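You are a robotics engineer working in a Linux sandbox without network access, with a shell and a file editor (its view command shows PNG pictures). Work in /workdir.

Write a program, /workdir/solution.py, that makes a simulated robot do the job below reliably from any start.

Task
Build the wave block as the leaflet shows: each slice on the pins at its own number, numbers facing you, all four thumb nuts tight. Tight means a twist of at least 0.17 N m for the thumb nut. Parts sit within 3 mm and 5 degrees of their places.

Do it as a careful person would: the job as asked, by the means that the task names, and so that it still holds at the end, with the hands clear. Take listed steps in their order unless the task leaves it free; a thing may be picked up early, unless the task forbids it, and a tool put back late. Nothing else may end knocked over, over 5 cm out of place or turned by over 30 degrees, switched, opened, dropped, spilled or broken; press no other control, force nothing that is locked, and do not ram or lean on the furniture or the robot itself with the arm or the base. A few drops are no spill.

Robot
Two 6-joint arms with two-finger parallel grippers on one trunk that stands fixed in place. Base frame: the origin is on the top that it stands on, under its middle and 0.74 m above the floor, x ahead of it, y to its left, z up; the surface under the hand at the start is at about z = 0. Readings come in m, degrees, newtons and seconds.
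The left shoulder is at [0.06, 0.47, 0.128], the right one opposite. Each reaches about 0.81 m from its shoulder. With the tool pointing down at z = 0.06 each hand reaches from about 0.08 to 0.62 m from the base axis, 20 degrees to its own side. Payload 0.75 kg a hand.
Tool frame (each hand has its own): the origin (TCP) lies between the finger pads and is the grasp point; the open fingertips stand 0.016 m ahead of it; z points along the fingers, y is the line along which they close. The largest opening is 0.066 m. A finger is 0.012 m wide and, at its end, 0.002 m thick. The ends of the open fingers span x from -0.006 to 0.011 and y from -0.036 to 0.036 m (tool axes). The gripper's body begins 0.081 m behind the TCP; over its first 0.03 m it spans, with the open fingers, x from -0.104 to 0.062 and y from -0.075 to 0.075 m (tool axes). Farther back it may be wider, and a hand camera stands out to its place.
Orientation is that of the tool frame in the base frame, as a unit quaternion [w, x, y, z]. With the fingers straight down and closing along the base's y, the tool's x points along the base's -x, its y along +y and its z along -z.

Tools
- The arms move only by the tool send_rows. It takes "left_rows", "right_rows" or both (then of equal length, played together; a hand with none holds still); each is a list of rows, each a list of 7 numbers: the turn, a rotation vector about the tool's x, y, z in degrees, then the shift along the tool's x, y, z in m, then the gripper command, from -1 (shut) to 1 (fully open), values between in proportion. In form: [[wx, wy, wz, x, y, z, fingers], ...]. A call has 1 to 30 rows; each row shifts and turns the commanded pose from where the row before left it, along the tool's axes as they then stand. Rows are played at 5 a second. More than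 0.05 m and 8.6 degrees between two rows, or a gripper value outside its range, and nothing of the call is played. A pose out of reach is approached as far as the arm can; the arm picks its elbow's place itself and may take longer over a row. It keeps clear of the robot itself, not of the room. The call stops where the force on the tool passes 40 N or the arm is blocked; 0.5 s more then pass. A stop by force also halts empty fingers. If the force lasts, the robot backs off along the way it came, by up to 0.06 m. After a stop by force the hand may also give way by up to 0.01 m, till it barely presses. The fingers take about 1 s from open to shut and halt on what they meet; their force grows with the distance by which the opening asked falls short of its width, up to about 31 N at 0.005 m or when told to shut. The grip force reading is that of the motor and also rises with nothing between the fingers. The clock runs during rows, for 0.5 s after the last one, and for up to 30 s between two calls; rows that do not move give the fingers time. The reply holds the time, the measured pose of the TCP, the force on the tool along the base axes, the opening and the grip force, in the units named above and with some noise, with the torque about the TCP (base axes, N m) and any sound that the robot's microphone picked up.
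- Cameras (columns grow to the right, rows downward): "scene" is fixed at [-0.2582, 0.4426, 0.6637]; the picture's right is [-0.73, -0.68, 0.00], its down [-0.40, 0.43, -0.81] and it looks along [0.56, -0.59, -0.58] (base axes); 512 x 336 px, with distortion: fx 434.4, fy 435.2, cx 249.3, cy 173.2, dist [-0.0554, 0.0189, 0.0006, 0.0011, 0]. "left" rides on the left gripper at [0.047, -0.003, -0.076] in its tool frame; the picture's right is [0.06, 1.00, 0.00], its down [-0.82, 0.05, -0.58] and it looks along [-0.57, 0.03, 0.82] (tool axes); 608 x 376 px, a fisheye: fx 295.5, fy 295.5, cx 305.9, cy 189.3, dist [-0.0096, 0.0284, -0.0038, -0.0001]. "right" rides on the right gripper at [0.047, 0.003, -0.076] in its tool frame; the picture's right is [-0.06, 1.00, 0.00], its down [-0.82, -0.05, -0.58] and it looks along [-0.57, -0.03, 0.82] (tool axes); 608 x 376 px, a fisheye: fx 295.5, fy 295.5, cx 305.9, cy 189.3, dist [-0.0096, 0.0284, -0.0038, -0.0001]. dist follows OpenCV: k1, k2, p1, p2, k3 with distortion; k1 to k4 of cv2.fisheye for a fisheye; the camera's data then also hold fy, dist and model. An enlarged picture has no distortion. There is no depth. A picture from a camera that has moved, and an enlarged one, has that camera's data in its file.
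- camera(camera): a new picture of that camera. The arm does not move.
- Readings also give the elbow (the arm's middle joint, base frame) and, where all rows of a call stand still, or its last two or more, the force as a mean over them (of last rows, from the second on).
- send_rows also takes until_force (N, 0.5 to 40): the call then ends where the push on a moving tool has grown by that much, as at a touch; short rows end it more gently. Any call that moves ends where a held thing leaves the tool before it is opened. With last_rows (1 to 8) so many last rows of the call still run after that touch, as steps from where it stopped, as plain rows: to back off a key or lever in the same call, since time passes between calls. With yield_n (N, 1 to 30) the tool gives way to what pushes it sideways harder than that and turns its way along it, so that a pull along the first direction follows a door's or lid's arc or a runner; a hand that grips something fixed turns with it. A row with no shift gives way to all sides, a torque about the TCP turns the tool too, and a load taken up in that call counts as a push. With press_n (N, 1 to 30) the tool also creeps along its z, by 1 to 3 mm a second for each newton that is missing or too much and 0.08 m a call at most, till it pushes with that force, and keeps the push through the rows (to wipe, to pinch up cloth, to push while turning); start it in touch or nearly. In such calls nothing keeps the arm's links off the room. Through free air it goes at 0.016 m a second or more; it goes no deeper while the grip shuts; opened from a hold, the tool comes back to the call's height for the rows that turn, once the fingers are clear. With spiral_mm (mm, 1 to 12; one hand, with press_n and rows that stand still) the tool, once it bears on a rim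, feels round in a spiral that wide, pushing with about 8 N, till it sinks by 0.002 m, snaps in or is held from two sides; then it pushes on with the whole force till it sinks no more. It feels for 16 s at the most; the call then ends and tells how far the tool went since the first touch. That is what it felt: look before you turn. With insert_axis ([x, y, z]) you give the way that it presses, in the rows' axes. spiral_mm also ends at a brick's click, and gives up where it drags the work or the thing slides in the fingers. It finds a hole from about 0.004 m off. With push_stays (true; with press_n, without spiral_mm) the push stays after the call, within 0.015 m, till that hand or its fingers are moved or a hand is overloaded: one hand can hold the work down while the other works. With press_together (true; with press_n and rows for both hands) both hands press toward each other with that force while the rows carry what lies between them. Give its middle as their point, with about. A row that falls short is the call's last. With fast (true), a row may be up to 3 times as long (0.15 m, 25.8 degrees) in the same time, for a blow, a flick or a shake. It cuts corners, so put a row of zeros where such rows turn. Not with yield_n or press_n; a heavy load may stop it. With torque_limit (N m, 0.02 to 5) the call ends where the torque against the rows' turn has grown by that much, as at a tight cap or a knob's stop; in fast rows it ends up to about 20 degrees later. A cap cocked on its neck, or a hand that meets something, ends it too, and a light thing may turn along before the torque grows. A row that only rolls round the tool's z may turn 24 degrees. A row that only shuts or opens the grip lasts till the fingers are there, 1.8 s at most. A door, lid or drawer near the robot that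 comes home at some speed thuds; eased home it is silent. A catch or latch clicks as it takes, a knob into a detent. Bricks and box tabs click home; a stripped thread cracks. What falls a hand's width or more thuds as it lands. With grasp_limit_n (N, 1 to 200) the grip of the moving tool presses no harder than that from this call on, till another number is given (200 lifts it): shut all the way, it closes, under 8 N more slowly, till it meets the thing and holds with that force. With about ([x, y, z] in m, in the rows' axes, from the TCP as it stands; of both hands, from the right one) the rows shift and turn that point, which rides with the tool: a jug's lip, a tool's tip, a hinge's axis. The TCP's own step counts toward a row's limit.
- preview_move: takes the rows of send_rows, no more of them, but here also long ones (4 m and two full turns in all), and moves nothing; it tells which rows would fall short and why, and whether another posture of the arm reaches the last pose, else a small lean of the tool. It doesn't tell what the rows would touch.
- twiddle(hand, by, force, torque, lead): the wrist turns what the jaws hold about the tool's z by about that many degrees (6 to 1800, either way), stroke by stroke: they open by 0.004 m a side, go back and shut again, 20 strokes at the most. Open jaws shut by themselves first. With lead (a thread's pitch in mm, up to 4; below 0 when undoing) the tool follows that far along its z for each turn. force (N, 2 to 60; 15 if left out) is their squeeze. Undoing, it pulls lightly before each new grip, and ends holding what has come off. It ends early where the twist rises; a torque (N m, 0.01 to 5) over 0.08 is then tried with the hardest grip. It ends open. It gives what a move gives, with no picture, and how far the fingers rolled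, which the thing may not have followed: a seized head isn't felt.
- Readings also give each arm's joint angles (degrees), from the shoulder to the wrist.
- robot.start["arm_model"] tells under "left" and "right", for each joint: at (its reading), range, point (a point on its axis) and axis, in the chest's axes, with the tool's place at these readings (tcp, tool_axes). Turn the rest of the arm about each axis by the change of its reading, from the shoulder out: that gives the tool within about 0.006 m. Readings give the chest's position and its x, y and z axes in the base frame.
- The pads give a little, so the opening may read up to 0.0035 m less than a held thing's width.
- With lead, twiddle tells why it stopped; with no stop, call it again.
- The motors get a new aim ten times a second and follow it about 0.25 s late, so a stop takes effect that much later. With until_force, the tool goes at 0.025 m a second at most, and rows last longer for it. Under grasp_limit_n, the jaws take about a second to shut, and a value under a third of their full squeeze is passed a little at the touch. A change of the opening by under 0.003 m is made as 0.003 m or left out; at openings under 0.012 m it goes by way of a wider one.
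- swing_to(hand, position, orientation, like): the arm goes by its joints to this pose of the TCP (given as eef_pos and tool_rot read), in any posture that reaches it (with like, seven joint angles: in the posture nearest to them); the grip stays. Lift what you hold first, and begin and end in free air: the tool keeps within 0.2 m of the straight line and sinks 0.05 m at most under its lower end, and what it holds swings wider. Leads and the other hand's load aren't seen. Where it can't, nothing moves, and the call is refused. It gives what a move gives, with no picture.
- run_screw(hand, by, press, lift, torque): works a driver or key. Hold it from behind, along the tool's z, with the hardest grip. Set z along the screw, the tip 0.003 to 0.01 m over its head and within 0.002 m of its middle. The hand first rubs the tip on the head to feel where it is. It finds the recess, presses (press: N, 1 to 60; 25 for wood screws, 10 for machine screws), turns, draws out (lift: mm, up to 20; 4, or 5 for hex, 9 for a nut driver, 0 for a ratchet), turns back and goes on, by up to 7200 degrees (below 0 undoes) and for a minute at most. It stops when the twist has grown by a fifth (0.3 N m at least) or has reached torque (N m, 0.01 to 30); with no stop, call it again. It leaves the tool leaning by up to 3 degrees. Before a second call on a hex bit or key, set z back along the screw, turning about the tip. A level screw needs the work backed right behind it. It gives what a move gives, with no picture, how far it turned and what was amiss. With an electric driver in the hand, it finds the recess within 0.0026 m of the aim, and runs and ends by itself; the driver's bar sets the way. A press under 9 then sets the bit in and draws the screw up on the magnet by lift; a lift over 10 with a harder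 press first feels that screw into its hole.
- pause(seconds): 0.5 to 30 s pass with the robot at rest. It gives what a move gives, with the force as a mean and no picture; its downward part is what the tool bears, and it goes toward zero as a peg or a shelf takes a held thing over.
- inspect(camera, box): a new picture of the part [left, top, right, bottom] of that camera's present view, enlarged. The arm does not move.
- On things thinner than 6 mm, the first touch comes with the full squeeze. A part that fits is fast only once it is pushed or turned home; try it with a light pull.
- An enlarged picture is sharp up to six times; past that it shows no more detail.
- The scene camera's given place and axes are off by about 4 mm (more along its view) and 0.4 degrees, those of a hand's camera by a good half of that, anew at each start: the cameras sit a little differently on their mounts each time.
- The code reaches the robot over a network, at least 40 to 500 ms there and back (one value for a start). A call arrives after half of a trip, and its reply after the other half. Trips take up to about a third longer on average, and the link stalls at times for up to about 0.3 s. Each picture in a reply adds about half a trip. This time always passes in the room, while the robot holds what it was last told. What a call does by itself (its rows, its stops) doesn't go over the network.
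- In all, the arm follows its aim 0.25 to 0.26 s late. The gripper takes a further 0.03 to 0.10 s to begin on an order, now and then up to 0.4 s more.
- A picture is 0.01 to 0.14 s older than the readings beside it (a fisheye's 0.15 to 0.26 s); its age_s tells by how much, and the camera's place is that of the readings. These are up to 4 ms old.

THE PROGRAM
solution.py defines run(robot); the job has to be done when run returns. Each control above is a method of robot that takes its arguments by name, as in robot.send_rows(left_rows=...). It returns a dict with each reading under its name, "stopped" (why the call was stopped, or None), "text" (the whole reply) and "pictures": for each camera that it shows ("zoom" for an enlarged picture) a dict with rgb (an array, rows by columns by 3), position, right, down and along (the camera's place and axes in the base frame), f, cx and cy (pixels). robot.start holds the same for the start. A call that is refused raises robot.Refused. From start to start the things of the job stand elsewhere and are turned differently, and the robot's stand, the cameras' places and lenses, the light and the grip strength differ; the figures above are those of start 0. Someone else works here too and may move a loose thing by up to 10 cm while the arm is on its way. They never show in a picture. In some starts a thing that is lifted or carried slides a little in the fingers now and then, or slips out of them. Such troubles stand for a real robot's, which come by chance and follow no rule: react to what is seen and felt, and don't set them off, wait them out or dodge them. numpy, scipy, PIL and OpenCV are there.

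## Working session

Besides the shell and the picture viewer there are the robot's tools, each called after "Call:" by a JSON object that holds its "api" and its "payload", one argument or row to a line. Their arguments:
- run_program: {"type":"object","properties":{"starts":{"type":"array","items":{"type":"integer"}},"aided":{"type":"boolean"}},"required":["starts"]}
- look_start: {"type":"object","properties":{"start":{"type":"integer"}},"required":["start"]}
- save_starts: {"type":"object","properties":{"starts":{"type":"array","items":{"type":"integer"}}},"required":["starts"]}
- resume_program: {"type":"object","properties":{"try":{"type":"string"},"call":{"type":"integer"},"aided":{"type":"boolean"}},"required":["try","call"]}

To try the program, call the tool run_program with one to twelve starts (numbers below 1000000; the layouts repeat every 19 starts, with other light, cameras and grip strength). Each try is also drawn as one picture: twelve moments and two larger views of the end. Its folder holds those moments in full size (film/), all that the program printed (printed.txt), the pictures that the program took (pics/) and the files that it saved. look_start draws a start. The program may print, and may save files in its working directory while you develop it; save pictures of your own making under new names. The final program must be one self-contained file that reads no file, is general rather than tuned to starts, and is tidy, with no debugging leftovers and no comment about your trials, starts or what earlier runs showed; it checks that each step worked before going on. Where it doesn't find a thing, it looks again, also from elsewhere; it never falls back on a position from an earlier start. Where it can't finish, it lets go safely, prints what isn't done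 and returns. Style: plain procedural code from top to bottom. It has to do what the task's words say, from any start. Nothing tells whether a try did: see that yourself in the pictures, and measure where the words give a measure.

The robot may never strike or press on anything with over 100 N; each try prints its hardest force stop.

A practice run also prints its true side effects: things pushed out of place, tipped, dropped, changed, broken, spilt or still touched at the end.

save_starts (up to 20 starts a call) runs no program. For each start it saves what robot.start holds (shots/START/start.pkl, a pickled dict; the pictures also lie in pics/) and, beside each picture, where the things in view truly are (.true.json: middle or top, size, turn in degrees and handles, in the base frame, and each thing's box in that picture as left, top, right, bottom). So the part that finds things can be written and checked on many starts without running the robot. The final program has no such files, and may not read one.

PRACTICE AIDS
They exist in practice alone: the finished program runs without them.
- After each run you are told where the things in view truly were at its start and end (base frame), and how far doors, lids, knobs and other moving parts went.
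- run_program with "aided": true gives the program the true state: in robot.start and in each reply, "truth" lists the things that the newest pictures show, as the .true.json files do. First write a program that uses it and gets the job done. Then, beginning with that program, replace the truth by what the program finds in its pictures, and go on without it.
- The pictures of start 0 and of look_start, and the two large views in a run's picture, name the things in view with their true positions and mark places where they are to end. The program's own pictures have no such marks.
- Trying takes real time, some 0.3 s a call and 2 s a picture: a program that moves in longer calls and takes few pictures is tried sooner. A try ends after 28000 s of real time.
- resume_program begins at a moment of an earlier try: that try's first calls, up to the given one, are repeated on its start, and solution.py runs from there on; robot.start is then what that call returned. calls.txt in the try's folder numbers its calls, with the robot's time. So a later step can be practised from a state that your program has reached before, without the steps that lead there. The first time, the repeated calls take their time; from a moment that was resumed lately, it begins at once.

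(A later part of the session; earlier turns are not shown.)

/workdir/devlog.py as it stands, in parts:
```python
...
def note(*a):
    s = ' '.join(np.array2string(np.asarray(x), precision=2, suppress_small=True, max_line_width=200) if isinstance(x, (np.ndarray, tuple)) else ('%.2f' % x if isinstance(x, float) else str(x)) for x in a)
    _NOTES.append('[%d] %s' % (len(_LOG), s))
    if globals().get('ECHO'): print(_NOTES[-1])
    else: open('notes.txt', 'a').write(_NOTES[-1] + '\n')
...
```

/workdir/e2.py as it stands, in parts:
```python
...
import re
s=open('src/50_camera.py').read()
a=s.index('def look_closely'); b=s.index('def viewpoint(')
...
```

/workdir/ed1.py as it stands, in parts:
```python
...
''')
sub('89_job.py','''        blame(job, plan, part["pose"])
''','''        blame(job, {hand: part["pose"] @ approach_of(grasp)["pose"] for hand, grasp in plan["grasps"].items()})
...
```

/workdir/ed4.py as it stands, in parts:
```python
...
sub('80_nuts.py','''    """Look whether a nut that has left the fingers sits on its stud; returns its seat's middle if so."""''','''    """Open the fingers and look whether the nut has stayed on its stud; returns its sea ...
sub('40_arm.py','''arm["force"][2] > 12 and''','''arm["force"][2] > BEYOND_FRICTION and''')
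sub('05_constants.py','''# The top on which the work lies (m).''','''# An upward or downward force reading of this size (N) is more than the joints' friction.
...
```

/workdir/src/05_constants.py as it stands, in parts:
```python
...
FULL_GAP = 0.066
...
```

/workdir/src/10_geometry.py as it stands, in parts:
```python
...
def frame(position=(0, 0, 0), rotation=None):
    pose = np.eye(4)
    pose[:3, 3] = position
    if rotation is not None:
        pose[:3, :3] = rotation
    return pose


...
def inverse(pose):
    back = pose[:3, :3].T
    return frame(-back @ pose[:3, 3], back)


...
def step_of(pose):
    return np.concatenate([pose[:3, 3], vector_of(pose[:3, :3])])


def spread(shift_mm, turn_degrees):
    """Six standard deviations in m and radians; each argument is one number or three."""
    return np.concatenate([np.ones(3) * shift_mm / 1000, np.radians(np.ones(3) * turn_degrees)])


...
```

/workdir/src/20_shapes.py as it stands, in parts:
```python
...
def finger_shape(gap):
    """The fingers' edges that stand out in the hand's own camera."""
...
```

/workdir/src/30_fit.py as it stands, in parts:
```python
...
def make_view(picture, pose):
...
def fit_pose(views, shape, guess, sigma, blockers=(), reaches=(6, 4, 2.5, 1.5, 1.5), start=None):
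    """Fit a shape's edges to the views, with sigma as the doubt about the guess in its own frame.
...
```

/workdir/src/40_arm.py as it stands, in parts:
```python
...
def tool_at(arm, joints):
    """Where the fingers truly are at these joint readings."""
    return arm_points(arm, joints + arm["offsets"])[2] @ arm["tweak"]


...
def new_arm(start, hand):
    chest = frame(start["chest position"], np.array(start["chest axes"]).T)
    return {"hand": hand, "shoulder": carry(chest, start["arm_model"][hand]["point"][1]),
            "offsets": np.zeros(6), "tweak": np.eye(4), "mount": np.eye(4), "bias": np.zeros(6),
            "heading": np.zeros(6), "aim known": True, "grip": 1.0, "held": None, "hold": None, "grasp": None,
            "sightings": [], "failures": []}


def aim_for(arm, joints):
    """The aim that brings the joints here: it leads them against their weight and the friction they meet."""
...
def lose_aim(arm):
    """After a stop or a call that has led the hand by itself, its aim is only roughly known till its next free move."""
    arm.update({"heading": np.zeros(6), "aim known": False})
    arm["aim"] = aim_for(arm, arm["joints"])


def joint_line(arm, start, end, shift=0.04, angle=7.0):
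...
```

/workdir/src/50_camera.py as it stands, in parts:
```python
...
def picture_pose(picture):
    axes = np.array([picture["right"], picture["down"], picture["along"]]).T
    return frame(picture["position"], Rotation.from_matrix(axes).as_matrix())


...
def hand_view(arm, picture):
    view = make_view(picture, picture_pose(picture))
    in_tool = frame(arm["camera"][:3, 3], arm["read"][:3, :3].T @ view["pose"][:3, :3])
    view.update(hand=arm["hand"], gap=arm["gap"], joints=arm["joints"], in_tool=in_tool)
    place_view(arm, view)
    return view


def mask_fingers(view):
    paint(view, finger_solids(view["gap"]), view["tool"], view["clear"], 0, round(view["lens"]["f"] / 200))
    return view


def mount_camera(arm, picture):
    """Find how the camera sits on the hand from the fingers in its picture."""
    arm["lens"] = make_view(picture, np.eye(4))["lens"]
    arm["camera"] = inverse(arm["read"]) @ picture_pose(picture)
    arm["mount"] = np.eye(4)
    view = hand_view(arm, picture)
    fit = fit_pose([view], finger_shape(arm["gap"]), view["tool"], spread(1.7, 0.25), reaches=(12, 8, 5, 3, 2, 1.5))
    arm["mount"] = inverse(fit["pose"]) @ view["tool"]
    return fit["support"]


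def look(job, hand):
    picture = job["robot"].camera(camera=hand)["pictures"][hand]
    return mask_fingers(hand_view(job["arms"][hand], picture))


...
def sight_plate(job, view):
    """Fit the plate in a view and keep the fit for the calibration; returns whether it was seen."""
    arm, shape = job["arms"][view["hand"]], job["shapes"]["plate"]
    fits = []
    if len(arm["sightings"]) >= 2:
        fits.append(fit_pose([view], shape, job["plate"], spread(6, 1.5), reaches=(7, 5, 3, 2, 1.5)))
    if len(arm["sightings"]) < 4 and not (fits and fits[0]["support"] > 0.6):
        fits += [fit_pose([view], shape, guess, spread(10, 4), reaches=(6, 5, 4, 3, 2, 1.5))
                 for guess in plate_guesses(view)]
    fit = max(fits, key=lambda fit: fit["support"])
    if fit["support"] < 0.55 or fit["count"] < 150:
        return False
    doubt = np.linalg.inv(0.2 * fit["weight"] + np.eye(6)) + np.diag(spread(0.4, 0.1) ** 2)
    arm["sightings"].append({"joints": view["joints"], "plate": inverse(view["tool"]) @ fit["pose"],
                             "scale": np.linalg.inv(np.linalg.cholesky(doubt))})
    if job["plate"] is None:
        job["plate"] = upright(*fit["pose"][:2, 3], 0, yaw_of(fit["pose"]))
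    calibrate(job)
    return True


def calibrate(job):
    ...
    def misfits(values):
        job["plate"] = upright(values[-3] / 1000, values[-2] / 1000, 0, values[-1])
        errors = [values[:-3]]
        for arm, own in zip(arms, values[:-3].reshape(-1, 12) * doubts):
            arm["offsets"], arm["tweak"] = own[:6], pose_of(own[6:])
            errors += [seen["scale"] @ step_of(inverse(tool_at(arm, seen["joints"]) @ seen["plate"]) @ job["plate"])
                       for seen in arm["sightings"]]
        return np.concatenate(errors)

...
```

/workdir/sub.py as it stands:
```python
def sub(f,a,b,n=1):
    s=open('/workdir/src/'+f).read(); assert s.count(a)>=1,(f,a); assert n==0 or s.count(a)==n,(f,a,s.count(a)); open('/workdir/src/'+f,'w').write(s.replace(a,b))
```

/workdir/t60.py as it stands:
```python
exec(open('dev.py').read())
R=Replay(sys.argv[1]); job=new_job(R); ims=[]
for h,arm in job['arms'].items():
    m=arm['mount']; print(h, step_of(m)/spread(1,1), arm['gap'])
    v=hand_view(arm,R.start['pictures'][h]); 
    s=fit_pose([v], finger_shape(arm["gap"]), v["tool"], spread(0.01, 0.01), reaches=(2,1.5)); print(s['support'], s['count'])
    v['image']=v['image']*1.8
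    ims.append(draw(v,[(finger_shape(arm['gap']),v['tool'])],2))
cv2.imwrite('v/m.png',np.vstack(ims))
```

```bash
cd /workdir; cat src/00_head.py; python3 - <<'E'
from sub import sub
sub('50_camera.py','''    """Find how the camera sits on the hand from the fingers in its picture."""
    arm["lens"] = make_view(picture, np.eye(4))["lens"]
    arm["camera"] = inverse(arm["read"]) @ picture_pose(picture)
    arm["mount"] = np.eye(4)
    view = hand_view(arm, picture)
    fit = fit_pose([view], finger_shape(arm["gap"]), view["tool"], spread(1.7, 0.25), reaches=(12, 8, 5, 3, 2, 1.5))
    arm["mount"] = inverse(fit["pose"]) @ view["tool"]
    return fit["support"]


def look(job, hand):
    picture = job["robot"].camera(camera=hand)["pictures"][hand]
    return mask_fingers(hand_view(job["arms"][hand], picture))
''','''    """Find how the camera sits on the hand from the fingers in its picture, unless another has shown them better."""
    view, shape = make_view(picture, arm["camera"]), finger_shape(arm["gap"])
    for steps in np.ndindex(4, 4, 4):
        start = frame(0.004 * np.array(steps) - 0.006)
        fit = fit_pose([view], shape, np.eye(4), spread(1.7, 0.25), reaches=(8, 5, 3, 2, 1.5), start=start)
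        if fit["support"] > arm["mount support"]:
            arm["mount"], arm["mount support"] = inverse(fit["pose"]), fit["support"]
    note('mount', arm['hand'], arm['mount support'], step_of(arm['mount'])/spread(1,1))


def look(job, hand):
    arm, picture = job["arms"][hand], job["robot"].camera(camera=hand)["pictures"][hand]
    if arm["mount support"] < 0.85 and arm["gap"] > FULL_GAP - 0.001:
        mount_camera(arm, picture)
    return mask_fingers(hand_view(arm, picture))
''')
sub('50_camera.py','''"plate": inverse(view["tool"]) @ fit["pose"],''','''"plate": inverse(view["tool"] @ arm["mount"]) @ fit["pose"],''')
sub('50_camera.py','''            errors += [seen["scale"] @ step_of(inverse(tool_at(arm, seen["joints"]) @ seen["plate"]) @ job["plate"])
                       for seen in arm["sightings"]]
''','''            for seen in arm["sightings"]:
                plate = tool_at(arm, seen["joints"]) @ arm["mount"] @ seen["plate"]
                errors.append(seen["scale"] @ step_of(inverse(plate) @ job["plate"]))
''')
sub('40_arm.py','''"mount": np.eye(4), "bias": np.zeros(6),''','''"mount": np.eye(4), "mount support": 0.0, "bias": np.zeros(6),''')
sub('89_job.py','''        arm["aim"] = aim_for(arm, arm["joints"])
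        mount_camera(arm, robot.start["pictures"][hand])
''','''        picture = robot.start["pictures"][hand]
        arm["aim"], arm["camera"] = aim_for(arm, arm["joints"]), inverse(arm["read"]) @ picture_pose(picture)
        arm["lens"] = make_view(picture, arm["camera"])["lens"]
        mount_camera(arm, picture)
''')
E
python3 t60.py runs/029_start184; python3 build.py final; python3 unused.py; python3 build.py; N=10 W=150 ./ev.sh runs/029_start{183,185,186,187,188,189,190,191,192,193,194}
```

```text
import math

import cv2
import numpy as np
from scipy.optimize import least_squares, linear_sum_assignment
from scipy.spatial import ConvexHull
from scipy.spatial.transform import Rotation

[0] mount left 0.96 [-0.47 -2.27  1.51 -0.16 -0.11  0.06]
[0] mount right 0.93 [-6.78  0.41  5.81  0.18 -0.04 -0.13]
left [-0.47 -2.27  1.51 -0.16 -0.11  0.06] 0.066
0.9605837975919429 100
right [-6.78  0.41  5.81  0.18 -0.04 -0.13] 0.066
0.928943420720025 100
2434 lines
unused fn run
lines 2434 >120: 0 max 120
once:  hand out of reach; once:  if undone else ; once: _eef_pos; once: _finger_gap; once: _tool_rot; once: _torque; once: _wrist_force; once: a nut not tight; once: a nut perhaps not all the way down; once: along; once: arm_model; once: chest axes; once: chest position; once: down; once: ij; once: point; once: rgb; once: stable; once: table; once: text; 2545 lines
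== runs/029_start183 27 grips, 0 spirals
[56] found {'slice': 12, 'spacer': 2, 'bar': 2, 'nut': 4} [9, 9]
[56] missing {'slice': 0, 'spacer': 0, 'bar': 0, 'nut': 0} [[ 0.71  0.06]
== runs/029_start185 27 grips, 5 spirals
[56] found {'slice': 12, 'spacer': 2, 'bar': 2, 'nut': 4} [9, 9]
[56] missing {'slice': 0, 'spacer': 0, 'bar': 0, 'nut': 0} [[ 0.25  0.36]
== runs/029_start186 27 grips, 4 spirals
[56] found {'slice': 12, 'spacer': 2, 'bar': 2, 'nut': 4} [9, 9]
[56] missing {'slice': 0, 'spacer': 0, 'bar': 0, 'nut': 0} [[ 0.26  0.36]
[355] NOT PICKED a spacer True
[364] search_again [ 0.49 -0.1 ] False 4 [('a spacer', 0, [0.501, -0.034], 0.87)]
== runs/029_start187 30 grips, 0 spirals
[56] found {'slice': 12, 'spacer': 2, 'bar': 2, 'nut': 4} [9, 9]
[56] missing {'slice': 0, 'spacer': 0, 'bar': 0, 'nut': 0} [[ 0.26  0.36]
[415] NOT PICKED a bar True
[424] search_again [ 0.16 -0.14] False 4 [('a bar', 0, [0.112, -0.186], 0.91)]
== runs/029_start188 26 grips, 0 spirals
[56] found {'slice': 12, 'spacer': 2, 'bar': 2, 'nut': 4} [9, 9]
[56] missing {'slice': 0, 'spacer': 0, 'bar': 0, 'nut': 0} [[ 0.25  0.36]
== runs/029_start189 29 grips, 0 spirals
[56] found {'slice': 12, 'spacer': 2, 'bar': 2, 'nut': 4} [9, 9]
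[56] missing {'slice': 0, 'spacer': 0, 'bar': 0, 'nut': 0} [[ 0.25  0.36]
[344] NOT PICKED a spacer True
[354] search_again [ 0.47 -0.03] False 4 [('a spacer', 0, [0.465, -0.083], 0.88)]
[392] plan a bar [ 0.34 -0.11] cost inf
[421] plan a bar [ 0.33 -0.11] cost inf
[421] plan a bar [ 0.33 -0.11] cost inf
[421] slide 13.42 [array([ 0.03171813, -0.03865179]), [('right', 0, -12, -0.153)]]
== runs/029_start190 31 grips, 1 spirals
[56] found {'slice': 11, 'spacer': 2, 'bar': 2, 'nut': 4} [8, 9]
[56] missing {'slice': 1, 'spacer': 0, 'bar': 0, 'nut': 0} [[ 0.25 -0.43]
[65] search_again [ 0.25 -0.43] False 4 [('slice 1', 0, [0.246, -0.433], 0.74)]
[448] NOT PICKED a bar True
[457] search_again [ 0.36 -0.15] False 4 [('a bar', 0, [0.33, -0.237], 0.92)]
== runs/029_start191 29 grips, 0 spirals
[56] found {'slice': 12, 'spacer': 2, 'bar': 2, 'nut': 4} [9, 9]
[56] missing {'slice': 0, 'spacer': 0, 'bar': 0, 'nut': 0} [[ 0.25  0.36]
== runs/029_start192 30 grips, 0 spirals
[56] found {'slice': 12, 'spacer': 2, 'bar': 2, 'nut': 4} [9, 9]
[56] missing {'slice': 0, 'spacer': 0, 'bar': 0, 'nut': 0} [[ 0.26  0.37]
== runs/029_start193 29 grips, 1 spirals
[56] found {'slice': 11, 'spacer': 2, 'bar': 2, 'nut': 4} [9, 9]
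[56] missing {'slice': 1, 'spacer': 0, 'bar': 0, 'nut': 0} [[ 0.42 -0.48]
[65] search_again [ 0.42 -0.48] False 4 [('slice 3', 0, [0.419, -0.483], 0.63)]
== runs/029_start194 28 grips, 0 spirals
[56] found {'slice': 12, 'spacer': 2, 'bar': 2, 'nut': 4} [9, 9]
[56] missing {'slice': 0, 'spacer': 0, 'bar': 0, 'nut': 0} [[ 0.25  0.36]
[456] NOT PICKED a bar False
```

Call:
{"api": "run_program", "payload": {
  "starts": [184,195,196,197,198,199,200,201,202,203,204,205]
}}

```text
start 184: the program ran to its end; ended at 1691 s after 959 calls; force stops 0; side effects: none; picture: runs/030_start184/film.png
truly, at the start (base frame, m): contour slice middle [0.323, -0.43, 0.036], turned -89.0 degrees; contour slice middle [0.205, 0.229, 0.039], turned -83.0 degrees; contour slice middle [0.448, -0.508, 0.039], turned -105.0 degrees; contour slice middle [0.435, 0.128, 0.038], turned -91.0 degrees; contour slice middle [0.427, -0.378, 0.035], turned -71.0 degrees; contour slice middle [0.305, 0.098, 0.031], turned -103.0 degrees; contour slice middle [0.387, 0.219, 0.028], turned 107.0 degrees; contour slice middle [0.49, -0.443, 0.029], turned -90.0 degrees; contour slice middle [0.313, 0.157, 0.033], turned -62.0 degrees; contour slice middle [0.312, -0.489, 0.038], turned -121.0 degrees; contour slice middle [0.421, 0.032, 0.043], turned -87.0 degrees; contour slice middle [0.313, -0.391, 0.046], turned -90.0 degrees; spacer block middle [0.423, -0.087, 0.008], turned -5.0 degrees; clamp bar middle [0.373, -0.158, 0.008], turned -92.0 degrees; spacer block middle [0.454, -0.277, 0.008], turned -21.0 degrees; clamp bar middle [0.507, 0.08, 0.008], turned 90.0 degrees
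truly, at the end (base frame, m): contour slice middle [0.275, -0.04, 0.05], turned -90.0 degrees; contour slice middle [0.275, -0.059, 0.053], turned -90.0 degrees; contour slice middle [0.275, -0.078, 0.053], turned -90.0 degrees; contour slice middle [0.275, -0.097, 0.052], turned -90.0 degrees; contour slice middle [0.275, -0.116, 0.049], turned -90.0 degrees; contour slice middle [0.275, -0.135, 0.045], turned -90.0 degrees; contour slice middle [0.275, -0.154, 0.042], turned -90.0 degrees; contour slice middle [0.275, -0.173, 0.043], turned -90.0 degrees; contour slice middle [0.275, -0.192, 0.047], turned -90.0 degrees; contour slice middle [0.275, -0.211, 0.052], turned -90.0 degrees; contour slice middle [0.275, -0.23, 0.057], turned -90.0 degrees; contour slice middle [0.275, -0.249, 0.06], turned -90.0 degrees; spacer block middle [0.276, 0.006, 0.021], turned -90.0 degrees; clamp bar middle [0.245, -0.145, 0.036], turned -90.0 degrees; spacer block middle [0.275, -0.294, 0.021], turned 90.0 degrees; clamp bar middle [0.306, -0.145, 0.036], turned 90.0 degrees
The wave block is built and its four nuts are tight.
calls 959 real 1572 cpu 43

start 195: the program ran to its end; ended at 1647 s after 1053 calls; force stops 1, the hardest at 40 N; side effects: none; picture: runs/030_start195/film.png
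truly, at the start (base frame, m): contour slice middle [0.328, -0.398, 0.036], turned -80.0 degrees; contour slice middle [0.3, 0.232, 0.039], turned -82.0 degrees; contour slice middle [0.438, -0.506, 0.039], turned -67.0 degrees; contour slice middle [0.433, 0.119, 0.038], turned -98.0 degrees; contour slice middle [0.483, -0.352, 0.035], turned -167.0 degrees; contour slice middle [0.33, 0.071, 0.031], turned 121.0 degrees; contour slice middle [0.405, 0.226, 0.028], turned -153.0 degrees; contour slice middle [0.43, -0.435, 0.029], turned -96.0 degrees; contour slice middle [0.214, 0.1, 0.033], turned -95.0 degrees; contour slice middle [0.307, -0.497, 0.038], turned -79.0 degrees; contour slice middle [0.431, 0.067, 0.043], turned -85.0 degrees; contour slice middle [0.338, -0.348, 0.046], turned -101.0 degrees; spacer block middle [0.352, -0.056, 0.008], turned -172.0 degrees; clamp bar middle [0.177, -0.26, 0.008], turned -87.0 degrees; spacer block middle [0.472, -0.143, 0.008], turned -169.0 degrees; clamp bar middle [0.418, -0.145, 0.008], turned -88.0 degrees
truly, at the end (base frame, m): contour slice middle [0.275, -0.041, 0.05], turned -90.0 degrees; contour slice middle [0.275, -0.059, 0.053], turned -90.0 degrees; contour slice middle [0.275, -0.078, 0.053], turned -90.0 degrees; contour slice middle [0.275, -0.097, 0.052], turned -90.0 degrees; contour slice middle [0.275, -0.116, 0.049], turned -90.0 degrees; contour slice middle [0.275, -0.135, 0.045], turned -90.0 degrees; contour slice middle [0.275, -0.154, 0.042], turned -90.0 degrees; contour slice middle [0.275, -0.173, 0.043], turned -90.0 degrees; contour slice middle [0.275, -0.192, 0.047], turned -90.0 degrees; contour slice middle [0.275, -0.211, 0.052], turned -90.0 degrees; contour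 slice middle [0.275, -0.23, 0.057], turned -90.0 degrees; contour slice middle [0.275, -0.249, 0.06], turned -90.0 degrees; spacer block middle [0.274, 0.005, 0.021], turned -90.0 degrees; clamp bar middle [0.245, -0.144, 0.036], turned -90.0 degrees; spacer block middle [0.276, -0.295, 0.021], turned -90.0 degrees; clamp bar middle [0.305, -0.144, 0.036], turned -90.0 degrees
The wave block is built and its four nuts are tight.
calls 1053 real 1586 cpu 60

start 196: the program ran to its end; ended at 1643 s after 1008 calls; force stops 3, the hardest at 60 N; side effects: none; picture: runs/030_start196/film.png
truly, at the start (base frame, m): contour slice middle [0.284, -0.419, 0.036], turned -56.0 degrees; contour slice middle [0.383, 0.23, 0.039], turned -60.0 degrees; contour slice middle [0.436, -0.506, 0.039], turned -78.0 degrees; contour slice middle [0.436, 0.161, 0.038], turned -115.0 degrees; contour slice middle [0.443, -0.341, 0.035], turned -75.0 degrees; contour slice middle [0.253, 0.062, 0.031], turned 111.0 degrees; contour slice middle [0.488, 0.288, 0.028], turned 136.0 degrees; contour slice middle [0.428, -0.421, 0.029], turned -104.0 degrees; contour slice middle [0.252, 0.124, 0.033], turned -107.0 degrees; contour slice middle [0.332, -0.473, 0.038], turned -92.0 degrees; contour slice middle [0.504, 0.097, 0.043], turned -84.0 degrees; contour slice middle [0.297, -0.352, 0.046], turned -79.0 degrees; spacer block middle [0.459, -0.076, 0.008], turned -26.0 degrees; clamp bar middle [0.359, -0.153, 0.008], turned -89.0 degrees; spacer block middle [0.472, -0.196, 0.008], turned 10.0 degrees; clamp bar middle [0.403, -0.108, 0.008], turned -89.0 degrees
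truly, at the end (base frame, m): contour slice middle [0.275, -0.04, 0.05], turned -90.0 degrees; contour slice middle [0.275, -0.059, 0.053], turned -90.0 degrees; contour slice middle [0.275, -0.078, 0.053], turned -90.0 degrees; contour slice middle [0.275, -0.097, 0.052], turned -90.0 degrees; contour slice middle [0.275, -0.116, 0.049], turned -90.0 degrees; contour slice middle [0.275, -0.135, 0.045], turned -90.0 degrees; contour slice middle [0.275, -0.155, 0.042], turned -90.0 degrees; contour slice middle [0.275, -0.173, 0.043], turned -90.0 degrees; contour slice middle [0.275, -0.192, 0.047], turned -90.0 degrees; contour slice middle [0.275, -0.212, 0.052], turned -90.0 degrees; contour slice middle [0.275, -0.231, 0.057], turned -90.0 degrees; contour slice middle [0.275, -0.249, 0.06], turned -90.0 degrees; spacer block middle [0.275, 0.006, 0.021], turned -90.0 degrees; clamp bar middle [0.245, -0.146, 0.036], turned -90.0 degrees; spacer block middle [0.275, -0.296, 0.021], turned -90.0 degrees; clamp bar middle [0.305, -0.144, 0.036], turned -90.0 degrees
The wave block is built and its four nuts are tight.
calls 1008 real 1598 cpu 60

start 197: the program ran to its end; ended at 834 s after 502 calls; force stops 0; side effects: none; picture: runs/030_start197/film.png
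truly, at the start (base frame, m): contour slice middle [0.318, -0.493, 0.036], turned -102.0 degrees; contour slice middle [0.206, 0.164, 0.039], turned -91.0 degrees; contour slice middle [0.423, -0.536, 0.039], turned -76.0 degrees; contour slice middle [0.505, 0.093, 0.038], turned -92.0 degrees; contour slice middle [0.428, -0.379, 0.035], turned 95.0 degrees; contour slice middle [0.319, 0.04, 0.031], turned -120.0 degrees; contour slice middle [0.369, 0.129, 0.028], turned -123.0 degrees; contour slice middle [0.503, -0.474, 0.029], turned 82.0 degrees; contour slice middle [0.212, 0.019, 0.033], turned -93.0 degrees; contour slice middle [0.258, -0.552, 0.038], turned -98.0 degrees; contour slice middle [0.466, 0.027, 0.043], turned -76.0 degrees; contour slice middle [0.324, -0.44, 0.046], turned -97.0 degrees; spacer block middle [0.471, -0.078, 0.008], turned 12.0 degrees; clamp bar middle [0.358, -0.167, 0.008], turned -87.0 degrees; spacer block middle [0.467, -0.194, 0.008], turned 8.0 degrees; clamp bar middle [0.4, -0.159, 0.008], turned -89.0 degrees
truly, at the end (base frame, m): contour slice middle [0.275, -0.09, 0.05], turned -90.0 degrees; contour slice middle [0.275, -0.109, 0.053], turned -90.0 degrees; contour slice middle [0.275, -0.128, 0.053], turned -90.0 degrees; contour slice middle [0.275, -0.147, 0.052], turned -90.0 degrees; contour slice middle [0.275, -0.166, 0.049], turned -90.0 degrees; contour slice middle [0.275, -0.185, 0.045], turned -90.0 degrees; contour slice middle [0.275, -0.204, 0.042], turned -90.0 degrees; contour slice middle [0.275, -0.223, 0.043], turned -90.0 degrees; contour slice middle [0.275, -0.242, 0.047], turned -90.0 degrees; contour slice middle [0.275, -0.261, 0.052], turned -90.0 degrees; contour slice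 middle [0.275, -0.28, 0.057], turned -90.0 degrees; contour slice middle [0.275, -0.299, 0.06], turned -90.0 degrees; spacer block middle [0.275, -0.045, 0.022], turned 90.0 degrees; clamp bar middle [0.336, -0.191, 0.008], turned -89.0 degrees; spacer block middle [0.275, -0.345, 0.022], turned -90.0 degrees; clamp bar middle [0.245, -0.195, 0.037], turned -90.0 degrees
Not done: 1 of the bars not in place; 4 of the nuts not in place.
calls 502 real 853 cpu 73

start 198: the program ran to its end; ended at 1620 s after 948 calls; force stops 0; side effects: none; picture: runs/030_start198/film.png
truly, at the start (base frame, m): contour slice middle [0.259, -0.437, 0.036], turned -115.0 degrees; contour slice middle [0.275, 0.193, 0.039], turned -68.0 degrees; contour slice middle [0.538, -0.463, 0.039], turned -116.0 degrees; contour slice middle [0.449, 0.128, 0.038], turned -73.0 degrees; contour slice middle [0.48, -0.392, 0.035], turned -90.0 degrees; contour slice middle [0.311, 0.078, 0.031], turned -73.0 degrees; contour slice middle [0.473, 0.213, 0.028], turned 16.0 degrees; contour slice middle [0.408, -0.434, 0.029], turned -92.0 degrees; contour slice middle [0.256, 0.133, 0.033], turned -90.0 degrees; contour slice middle [0.357, -0.48, 0.038], turned -73.0 degrees; contour slice middle [0.459, 0.017, 0.043], turned -67.0 degrees; contour slice middle [0.276, -0.375, 0.046], turned -89.0 degrees; spacer block middle [0.427, -0.108, 0.008], turned -8.0 degrees; clamp bar middle [0.382, -0.121, 0.008], turned -89.0 degrees; spacer block middle [0.382, -0.338, 0.008], turned 120.0 degrees; clamp bar middle [0.143, -0.153, 0.008], turned -74.0 degrees
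truly, at the end (base frame, m): contour slice middle [0.275, -0.041, 0.05], turned -90.0 degrees; contour slice middle [0.275, -0.059, 0.053], turned -90.0 degrees; contour slice middle [0.275, -0.078, 0.053], turned -90.0 degrees; contour slice middle [0.275, -0.097, 0.052], turned -90.0 degrees; contour slice middle [0.275, -0.116, 0.049], turned -90.0 degrees; contour slice middle [0.275, -0.135, 0.045], turned -90.0 degrees; contour slice middle [0.275, -0.154, 0.042], turned -90.0 degrees; contour slice middle [0.275, -0.173, 0.043], turned -90.0 degrees; contour slice middle [0.275, -0.192, 0.047], turned -90.0 degrees; contour slice middle [0.275, -0.211, 0.052], turned -90.0 degrees; contour slice middle [0.275, -0.23, 0.057], turned -90.0 degrees; contour slice middle [0.275, -0.249, 0.06], turned -90.0 degrees; spacer block middle [0.275, 0.006, 0.021], turned -90.0 degrees; clamp bar middle [0.306, -0.146, 0.036], turned -90.0 degrees; spacer block middle [0.274, -0.295, 0.021], turned 90.0 degrees; clamp bar middle [0.245, -0.145, 0.036], turned -90.0 degrees
The wave block is built and its four nuts are tight.
calls 948 real 1466 cpu 49

start 199: the program ran to its end; ended at 2099 s after 1198 calls; force stops 0; side effects: none; picture: runs/030_start199/film.png
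truly, at the start (base frame, m): contour slice middle [0.276, -0.45, 0.036], turned -91.0 degrees; contour slice middle [0.242, 0.239, 0.039], turned -109.0 degrees; contour slice middle [0.487, -0.503, 0.039], turned -82.0 degrees; contour slice middle [0.48, 0.127, 0.038], turned -80.0 degrees; contour slice middle [0.428, -0.381, 0.035], turned -93.0 degrees; contour slice middle [0.388, 0.049, 0.031], turned -2.0 degrees; contour slice middle [0.472, 0.243, 0.028], turned -39.0 degrees; contour slice middle [0.584, -0.433, 0.029], turned 81.0 degrees; contour slice middle [0.231, 0.092, 0.033], turned -104.0 degrees; contour slice middle [0.435, -0.429, 0.038], turned -101.0 degrees; contour slice middle [0.466, 0.067, 0.043], turned -108.0 degrees; contour slice middle [0.31, -0.384, 0.046], turned -95.0 degrees; spacer block middle [0.475, -0.073, 0.008], turned -7.0 degrees; clamp bar middle [0.346, -0.184, 0.008], turned -85.0 degrees; spacer block middle [0.451, -0.262, 0.008], turned 170.0 degrees; clamp bar middle [0.407, -0.186, 0.008], turned -89.0 degrees
truly, at the end (base frame, m): contour slice middle [0.275, -0.04, 0.05], turned -90.0 degrees; contour slice middle [0.275, -0.059, 0.053], turned -90.0 degrees; contour slice middle [0.275, -0.078, 0.053], turned -90.0 degrees; contour slice middle [0.275, -0.097, 0.052], turned -90.0 degrees; contour slice middle [0.275, -0.116, 0.049], turned -90.0 degrees; contour slice middle [0.275, -0.135, 0.045], turned -90.0 degrees; contour slice middle [0.275, -0.154, 0.042], turned -90.0 degrees; contour slice middle [0.275, -0.173, 0.043], turned -90.0 degrees; contour slice middle [0.275, -0.193, 0.047], turned -90.0 degrees; contour slice middle [0.275, -0.212, 0.052], turned -90.0 degrees; contour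 slice middle [0.275, -0.23, 0.057], turned -90.0 degrees; contour slice middle [0.275, -0.249, 0.06], turned -90.0 degrees; spacer block middle [0.275, 0.005, 0.021], turned -90.0 degrees; clamp bar middle [0.244, -0.146, 0.036], turned -90.0 degrees; spacer block middle [0.275, -0.295, 0.021], turned 91.0 degrees; clamp bar middle [0.305, -0.144, 0.036], turned -90.0 degrees
The wave block is built and its four nuts are tight.
calls 1198 real 2056 cpu 338

start 200: the program ran to its end; ended at 1636 s after 939 calls; force stops 0; side effects: none; picture: runs/030_start200/film.png
truly, at the start (base frame, m): contour slice middle [0.226, -0.366, 0.036], turned -106.0 degrees; contour slice middle [0.456, 0.101, 0.039], turned -95.0 degrees; contour slice middle [0.544, -0.464, 0.039], turned -124.0 degrees; contour slice middle [0.313, 0.217, 0.038], turned -66.0 degrees; contour slice middle [0.454, -0.369, 0.035], turned -85.0 degrees; contour slice middle [0.341, 0.077, 0.031], turned 138.0 degrees; contour slice middle [0.477, 0.217, 0.028], turned 144.0 degrees; contour slice middle [0.44, -0.44, 0.029], turned -91.0 degrees; contour slice middle [0.305, 0.157, 0.033], turned -88.0 degrees; contour slice middle [0.357, -0.509, 0.038], turned -73.0 degrees; contour slice middle [0.429, 0.054, 0.043], turned -101.0 degrees; contour slice middle [0.34, -0.389, 0.046], turned -78.0 degrees; spacer block middle [0.485, -0.09, 0.008], turned -3.0 degrees; clamp bar middle [0.351, -0.177, 0.008], turned -94.0 degrees; spacer block middle [0.461, -0.296, 0.008], turned 179.0 degrees; clamp bar middle [0.417, -0.173, 0.008], turned -92.0 degrees
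truly, at the end (base frame, m): contour slice middle [0.275, -0.04, 0.05], turned -90.0 degrees; contour slice middle [0.275, -0.059, 0.053], turned -90.0 degrees; contour slice middle [0.275, -0.078, 0.053], turned -90.0 degrees; contour slice middle [0.275, -0.097, 0.052], turned -90.0 degrees; contour slice middle [0.275, -0.116, 0.049], turned -90.0 degrees; contour slice middle [0.275, -0.135, 0.045], turned -90.0 degrees; contour slice middle [0.275, -0.154, 0.042], turned -90.0 degrees; contour slice middle [0.275, -0.173, 0.043], turned -90.0 degrees; contour slice middle [0.275, -0.192, 0.047], turned -90.0 degrees; contour slice middle [0.275, -0.211, 0.052], turned -90.0 degrees; contour slice middle [0.275, -0.23, 0.057], turned -90.0 degrees; contour slice middle [0.275, -0.249, 0.06], turned -90.0 degrees; spacer block middle [0.275, 0.006, 0.021], turned -90.0 degrees; clamp bar middle [0.245, -0.144, 0.036], turned -90.0 degrees; spacer block middle [0.276, -0.296, 0.021], turned 90.0 degrees; clamp bar middle [0.305, -0.145, 0.036], turned -90.0 degrees
The wave block is built and its four nuts are tight.
calls 939 real 1499 cpu 56

start 201: the program ran to its end; ended at 1716 s after 973 calls; force stops 0; side effects: none; picture: runs/030_start201/film.png
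truly, at the start (base frame, m): contour slice middle [0.296, -0.504, 0.036], turned -111.0 degrees; contour slice middle [0.364, 0.167, 0.039], turned -102.0 degrees; contour slice middle [0.525, -0.531, 0.039], turned -73.0 degrees; contour slice middle [0.455, 0.079, 0.038], turned -102.0 degrees; contour slice middle [0.439, -0.413, 0.035], turned 106.0 degrees; contour slice middle [0.262, 0.021, 0.031], turned -96.0 degrees; contour slice middle [0.503, 0.173, 0.028], turned -147.0 degrees; contour slice middle [0.431, -0.467, 0.029], turned -92.0 degrees; contour slice middle [0.329, 0.082, 0.033], turned -101.0 degrees; contour slice middle [0.415, -0.558, 0.038], turned -86.0 degrees; contour slice middle [0.459, 0.023, 0.043], turned -84.0 degrees; contour slice middle [0.335, -0.416, 0.046], turned -90.0 degrees; spacer block middle [0.463, -0.101, 0.008], turned -3.0 degrees; clamp bar middle [0.347, -0.227, 0.008], turned -95.0 degrees; spacer block middle [0.464, -0.277, 0.008], turned 0.0 degrees; clamp bar middle [0.408, -0.18, 0.008], turned 97.0 degrees
truly, at the end (base frame, m): contour slice middle [0.275, -0.09, 0.05], turned -90.0 degrees; contour slice middle [0.275, -0.109, 0.053], turned -90.0 degrees; contour slice middle [0.275, -0.128, 0.053], turned -90.0 degrees; contour slice middle [0.275, -0.147, 0.052], turned -90.0 degrees; contour slice middle [0.275, -0.166, 0.049], turned -90.0 degrees; contour slice middle [0.275, -0.185, 0.045], turned -90.0 degrees; contour slice middle [0.275, -0.204, 0.042], turned -90.0 degrees; contour slice middle [0.275, -0.223, 0.043], turned -90.0 degrees; contour slice middle [0.275, -0.242, 0.047], turned -90.0 degrees; contour slice middle [0.275, -0.261, 0.052], turned -90.0 degrees; contour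 slice middle [0.275, -0.28, 0.057], turned -90.0 degrees; contour slice middle [0.275, -0.299, 0.06], turned -90.0 degrees; spacer block middle [0.275, -0.044, 0.021], turned 90.0 degrees; clamp bar middle [0.245, -0.195, 0.036], turned -90.0 degrees; spacer block middle [0.275, -0.345, 0.021], turned -90.0 degrees; clamp bar middle [0.306, -0.195, 0.036], turned 90.0 degrees
The wave block is built and its four nuts are tight.
calls 973 real 1600 cpu 59

start 202: the program ran to its end; ended at 1530 s after 965 calls; force stops 0; side effects: none; picture: runs/030_start202/film.png
truly, at the start (base frame, m): contour slice middle [0.335, -0.439, 0.036], turned -87.0 degrees; contour slice middle [0.318, 0.224, 0.039], turned -53.0 degrees; contour slice middle [0.452, -0.505, 0.039], turned -81.0 degrees; contour slice middle [0.499, 0.138, 0.038], turned -105.0 degrees; contour slice middle [0.438, -0.423, 0.035], turned -100.0 degrees; contour slice middle [0.251, 0.089, 0.031], turned -106.0 degrees; contour slice middle [0.421, 0.247, 0.028], turned -102.0 degrees; contour slice middle [0.519, -0.424, 0.029], turned 171.0 degrees; contour slice middle [0.214, 0.184, 0.033], turned -100.0 degrees; contour slice middle [0.335, -0.496, 0.038], turned -63.0 degrees; contour slice middle [0.47, 0.041, 0.043], turned -102.0 degrees; contour slice middle [0.333, -0.375, 0.046], turned -93.0 degrees; spacer block middle [0.474, -0.072, 0.008], turned -147.0 degrees; clamp bar middle [0.355, -0.184, 0.008], turned -93.0 degrees; spacer block middle [0.48, -0.259, 0.008], turned -21.0 degrees; clamp bar middle [0.402, -0.123, 0.008], turned -92.0 degrees
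truly, at the end (base frame, m): contour slice middle [0.275, -0.041, 0.05], turned -90.0 degrees; contour slice middle [0.275, -0.059, 0.053], turned -90.0 degrees; contour slice middle [0.275, -0.078, 0.053], turned -90.0 degrees; contour slice middle [0.275, -0.097, 0.052], turned -90.0 degrees; contour slice middle [0.275, -0.116, 0.049], turned -90.0 degrees; contour slice middle [0.275, -0.135, 0.045], turned -90.0 degrees; contour slice middle [0.275, -0.154, 0.042], turned -90.0 degrees; contour slice middle [0.275, -0.173, 0.043], turned -90.0 degrees; contour slice middle [0.275, -0.193, 0.047], turned -90.0 degrees; contour slice middle [0.275, -0.212, 0.052], turned -90.0 degrees; contour slice middle [0.275, -0.23, 0.057], turned -90.0 degrees; contour slice middle [0.275, -0.249, 0.06], turned -90.0 degrees; spacer block middle [0.274, 0.006, 0.021], turned -90.0 degrees; clamp bar middle [0.245, -0.146, 0.036], turned -90.0 degrees; spacer block middle [0.274, -0.296, 0.021], turned 90.0 degrees; clamp bar middle [0.305, -0.145, 0.036], turned -90.0 degrees
The wave block is built and its four nuts are tight.
calls 965 real 1513 cpu 56

start 203: the program ran to its end; ended at 1780 s after 945 calls; force stops 0; side effects: none; picture: runs/030_start203/film.png
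truly, at the start (base frame, m): contour slice middle [0.323, -0.43, 0.036], turned -89.0 degrees; contour slice middle [0.205, 0.229, 0.039], turned -83.0 degrees; contour slice middle [0.448, -0.508, 0.039], turned -105.0 degrees; contour slice middle [0.435, 0.128, 0.038], turned -91.0 degrees; contour slice middle [0.427, -0.378, 0.035], turned -71.0 degrees; contour slice middle [0.305, 0.098, 0.031], turned -103.0 degrees; contour slice middle [0.387, 0.219, 0.028], turned 107.0 degrees; contour slice middle [0.49, -0.443, 0.029], turned -90.0 degrees; contour slice middle [0.313, 0.157, 0.033], turned -62.0 degrees; contour slice middle [0.312, -0.489, 0.038], turned -121.0 degrees; contour slice middle [0.421, 0.032, 0.043], turned -87.0 degrees; contour slice middle [0.313, -0.391, 0.046], turned -90.0 degrees; spacer block middle [0.423, -0.087, 0.008], turned -5.0 degrees; clamp bar middle [0.373, -0.158, 0.008], turned -92.0 degrees; spacer block middle [0.454, -0.277, 0.008], turned -21.0 degrees; clamp bar middle [0.507, 0.08, 0.008], turned 90.0 degrees
truly, at the end (base frame, m): contour slice middle [0.275, -0.04, 0.05], turned -90.0 degrees; contour slice middle [0.275, -0.059, 0.053], turned -90.0 degrees; contour slice middle [0.275, -0.078, 0.053], turned -90.0 degrees; contour slice middle [0.275, -0.097, 0.052], turned -90.0 degrees; contour slice middle [0.275, -0.116, 0.049], turned -90.0 degrees; contour slice middle [0.275, -0.135, 0.045], turned -90.0 degrees; contour slice middle [0.275, -0.154, 0.042], turned -90.0 degrees; contour slice middle [0.275, -0.173, 0.043], turned -90.0 degrees; contour slice middle [0.275, -0.192, 0.047], turned -90.0 degrees; contour slice middle [0.275, -0.211, 0.052], turned -90.0 degrees; contour slice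 middle [0.275, -0.23, 0.057], turned -90.0 degrees; contour slice middle [0.275, -0.249, 0.06], turned -90.0 degrees; spacer block middle [0.276, 0.006, 0.021], turned -90.0 degrees; clamp bar middle [0.244, -0.144, 0.036], turned -90.0 degrees; spacer block middle [0.275, -0.295, 0.021], turned 90.0 degrees; clamp bar middle [0.306, -0.144, 0.036], turned 90.0 degrees
The wave block is built and its four nuts are tight.
calls 945 real 1596 cpu 45

start 204: the program ran to its end; ended at 1866 s after 966 calls; force stops 0; side effects: none; picture: runs/030_start204/film.png
truly, at the start (base frame, m): contour slice middle [0.382, -0.418, 0.036], turned 90.0 degrees; contour slice middle [0.322, 0.241, 0.039], turned -112.0 degrees; contour slice middle [0.481, -0.508, 0.039], turned -92.0 degrees; contour slice middle [0.466, 0.133, 0.038], turned -115.0 degrees; contour slice middle [0.435, -0.38, 0.035], turned -93.0 degrees; contour slice middle [0.254, 0.053, 0.031], turned -88.0 degrees; contour slice middle [0.486, 0.203, 0.028], turned 61.0 degrees; contour slice middle [0.589, -0.448, 0.029], turned 168.0 degrees; contour slice middle [0.363, 0.169, 0.033], turned -67.0 degrees; contour slice middle [0.385, -0.49, 0.038], turned -88.0 degrees; contour slice middle [0.459, 0.05, 0.043], turned -101.0 degrees; contour slice middle [0.429, -0.341, 0.046], turned -94.0 degrees; spacer block middle [0.468, -0.068, 0.008], turned -21.0 degrees; clamp bar middle [0.35, -0.149, 0.008], turned -87.0 degrees; spacer block middle [0.47, -0.178, 0.008], turned -39.0 degrees; clamp bar middle [0.409, -0.146, 0.008], turned -88.0 degrees
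truly, at the end (base frame, m): contour slice middle [0.275, -0.04, 0.05], turned -90.0 degrees; contour slice middle [0.275, -0.059, 0.053], turned -90.0 degrees; contour slice middle [0.275, -0.078, 0.053], turned -90.0 degrees; contour slice middle [0.275, -0.097, 0.052], turned -90.0 degrees; contour slice middle [0.275, -0.116, 0.049], turned -90.0 degrees; contour slice middle [0.275, -0.135, 0.045], turned -90.0 degrees; contour slice middle [0.275, -0.154, 0.042], turned -90.0 degrees; contour slice middle [0.275, -0.173, 0.043], turned -90.0 degrees; contour slice middle [0.275, -0.192, 0.047], turned -90.0 degrees; contour slice middle [0.275, -0.211, 0.052], turned -90.0 degrees; contour slice middle [0.275, -0.23, 0.057], turned -90.0 degrees; contour slice middle [0.275, -0.249, 0.06], turned -90.0 degrees; spacer block middle [0.275, 0.006, 0.021], turned -90.0 degrees; clamp bar middle [0.245, -0.145, 0.036], turned -90.0 degrees; spacer block middle [0.276, -0.295, 0.021], turned 90.0 degrees; clamp bar middle [0.306, -0.145, 0.036], turned -90.0 degrees
The wave block is built and its four nuts are tight.
calls 966 real 1622 cpu 65

start 205: the program ran to its end; ended at 1757 s after 1090 calls; force stops 0; side effects: none; picture: runs/030_start205/film.png
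truly, at the start (base frame, m): contour slice middle [0.256, -0.415, 0.036], turned -86.0 degrees; contour slice middle [0.289, 0.228, 0.039], turned -60.0 degrees; contour slice middle [0.462, -0.5, 0.039], turned -92.0 degrees; contour slice middle [0.466, 0.12, 0.038], turned -78.0 degrees; contour slice middle [0.373, -0.426, 0.035], turned 103.0 degrees; contour slice middle [0.159, -0.006, 0.031], turned -128.0 degrees; contour slice middle [0.571, 0.176, 0.028], turned 129.0 degrees; contour slice middle [0.488, -0.43, 0.029], turned -20.0 degrees; contour slice middle [0.196, 0.072, 0.033], turned -91.0 degrees; contour slice middle [0.239, -0.495, 0.038], turned -116.0 degrees; contour slice middle [0.472, 0.057, 0.043], turned -78.0 degrees; contour slice middle [0.278, -0.359, 0.046], turned -118.0 degrees; spacer block middle [0.481, -0.096, 0.008], turned -162.0 degrees; clamp bar middle [0.367, -0.119, 0.008], turned -88.0 degrees; spacer block middle [0.48, -0.266, 0.008], turned 10.0 degrees; clamp bar middle [0.42, -0.143, 0.008], turned -85.0 degrees
truly, at the end (base frame, m): contour slice middle [0.275, -0.04, 0.05], turned -90.0 degrees; contour slice middle [0.275, -0.059, 0.053], turned -90.0 degrees; contour slice middle [0.275, -0.078, 0.053], turned -90.0 degrees; contour slice middle [0.275, -0.097, 0.052], turned -90.0 degrees; contour slice middle [0.275, -0.116, 0.049], turned -90.0 degrees; contour slice middle [0.275, -0.135, 0.045], turned -90.0 degrees; contour slice middle [0.275, -0.154, 0.042], turned -90.0 degrees; contour slice middle [0.275, -0.173, 0.043], turned -90.0 degrees; contour slice middle [0.275, -0.192, 0.047], turned -90.0 degrees; contour slice middle [0.275, -0.211, 0.052], turned -90.0 degrees; contour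 slice middle [0.275, -0.23, 0.057], turned -90.0 degrees; contour slice middle [0.275, -0.249, 0.06], turned -90.0 degrees; spacer block middle [0.275, 0.005, 0.021], turned -89.0 degrees; clamp bar middle [0.245, -0.145, 0.036], turned -90.0 degrees; spacer block middle [0.276, -0.294, 0.021], turned 90.0 degrees; clamp bar middle [0.306, -0.144, 0.036], turned -90.0 degrees
The wave block is built and its four nuts are tight.
calls 1090 real 1640 cpu 76
```

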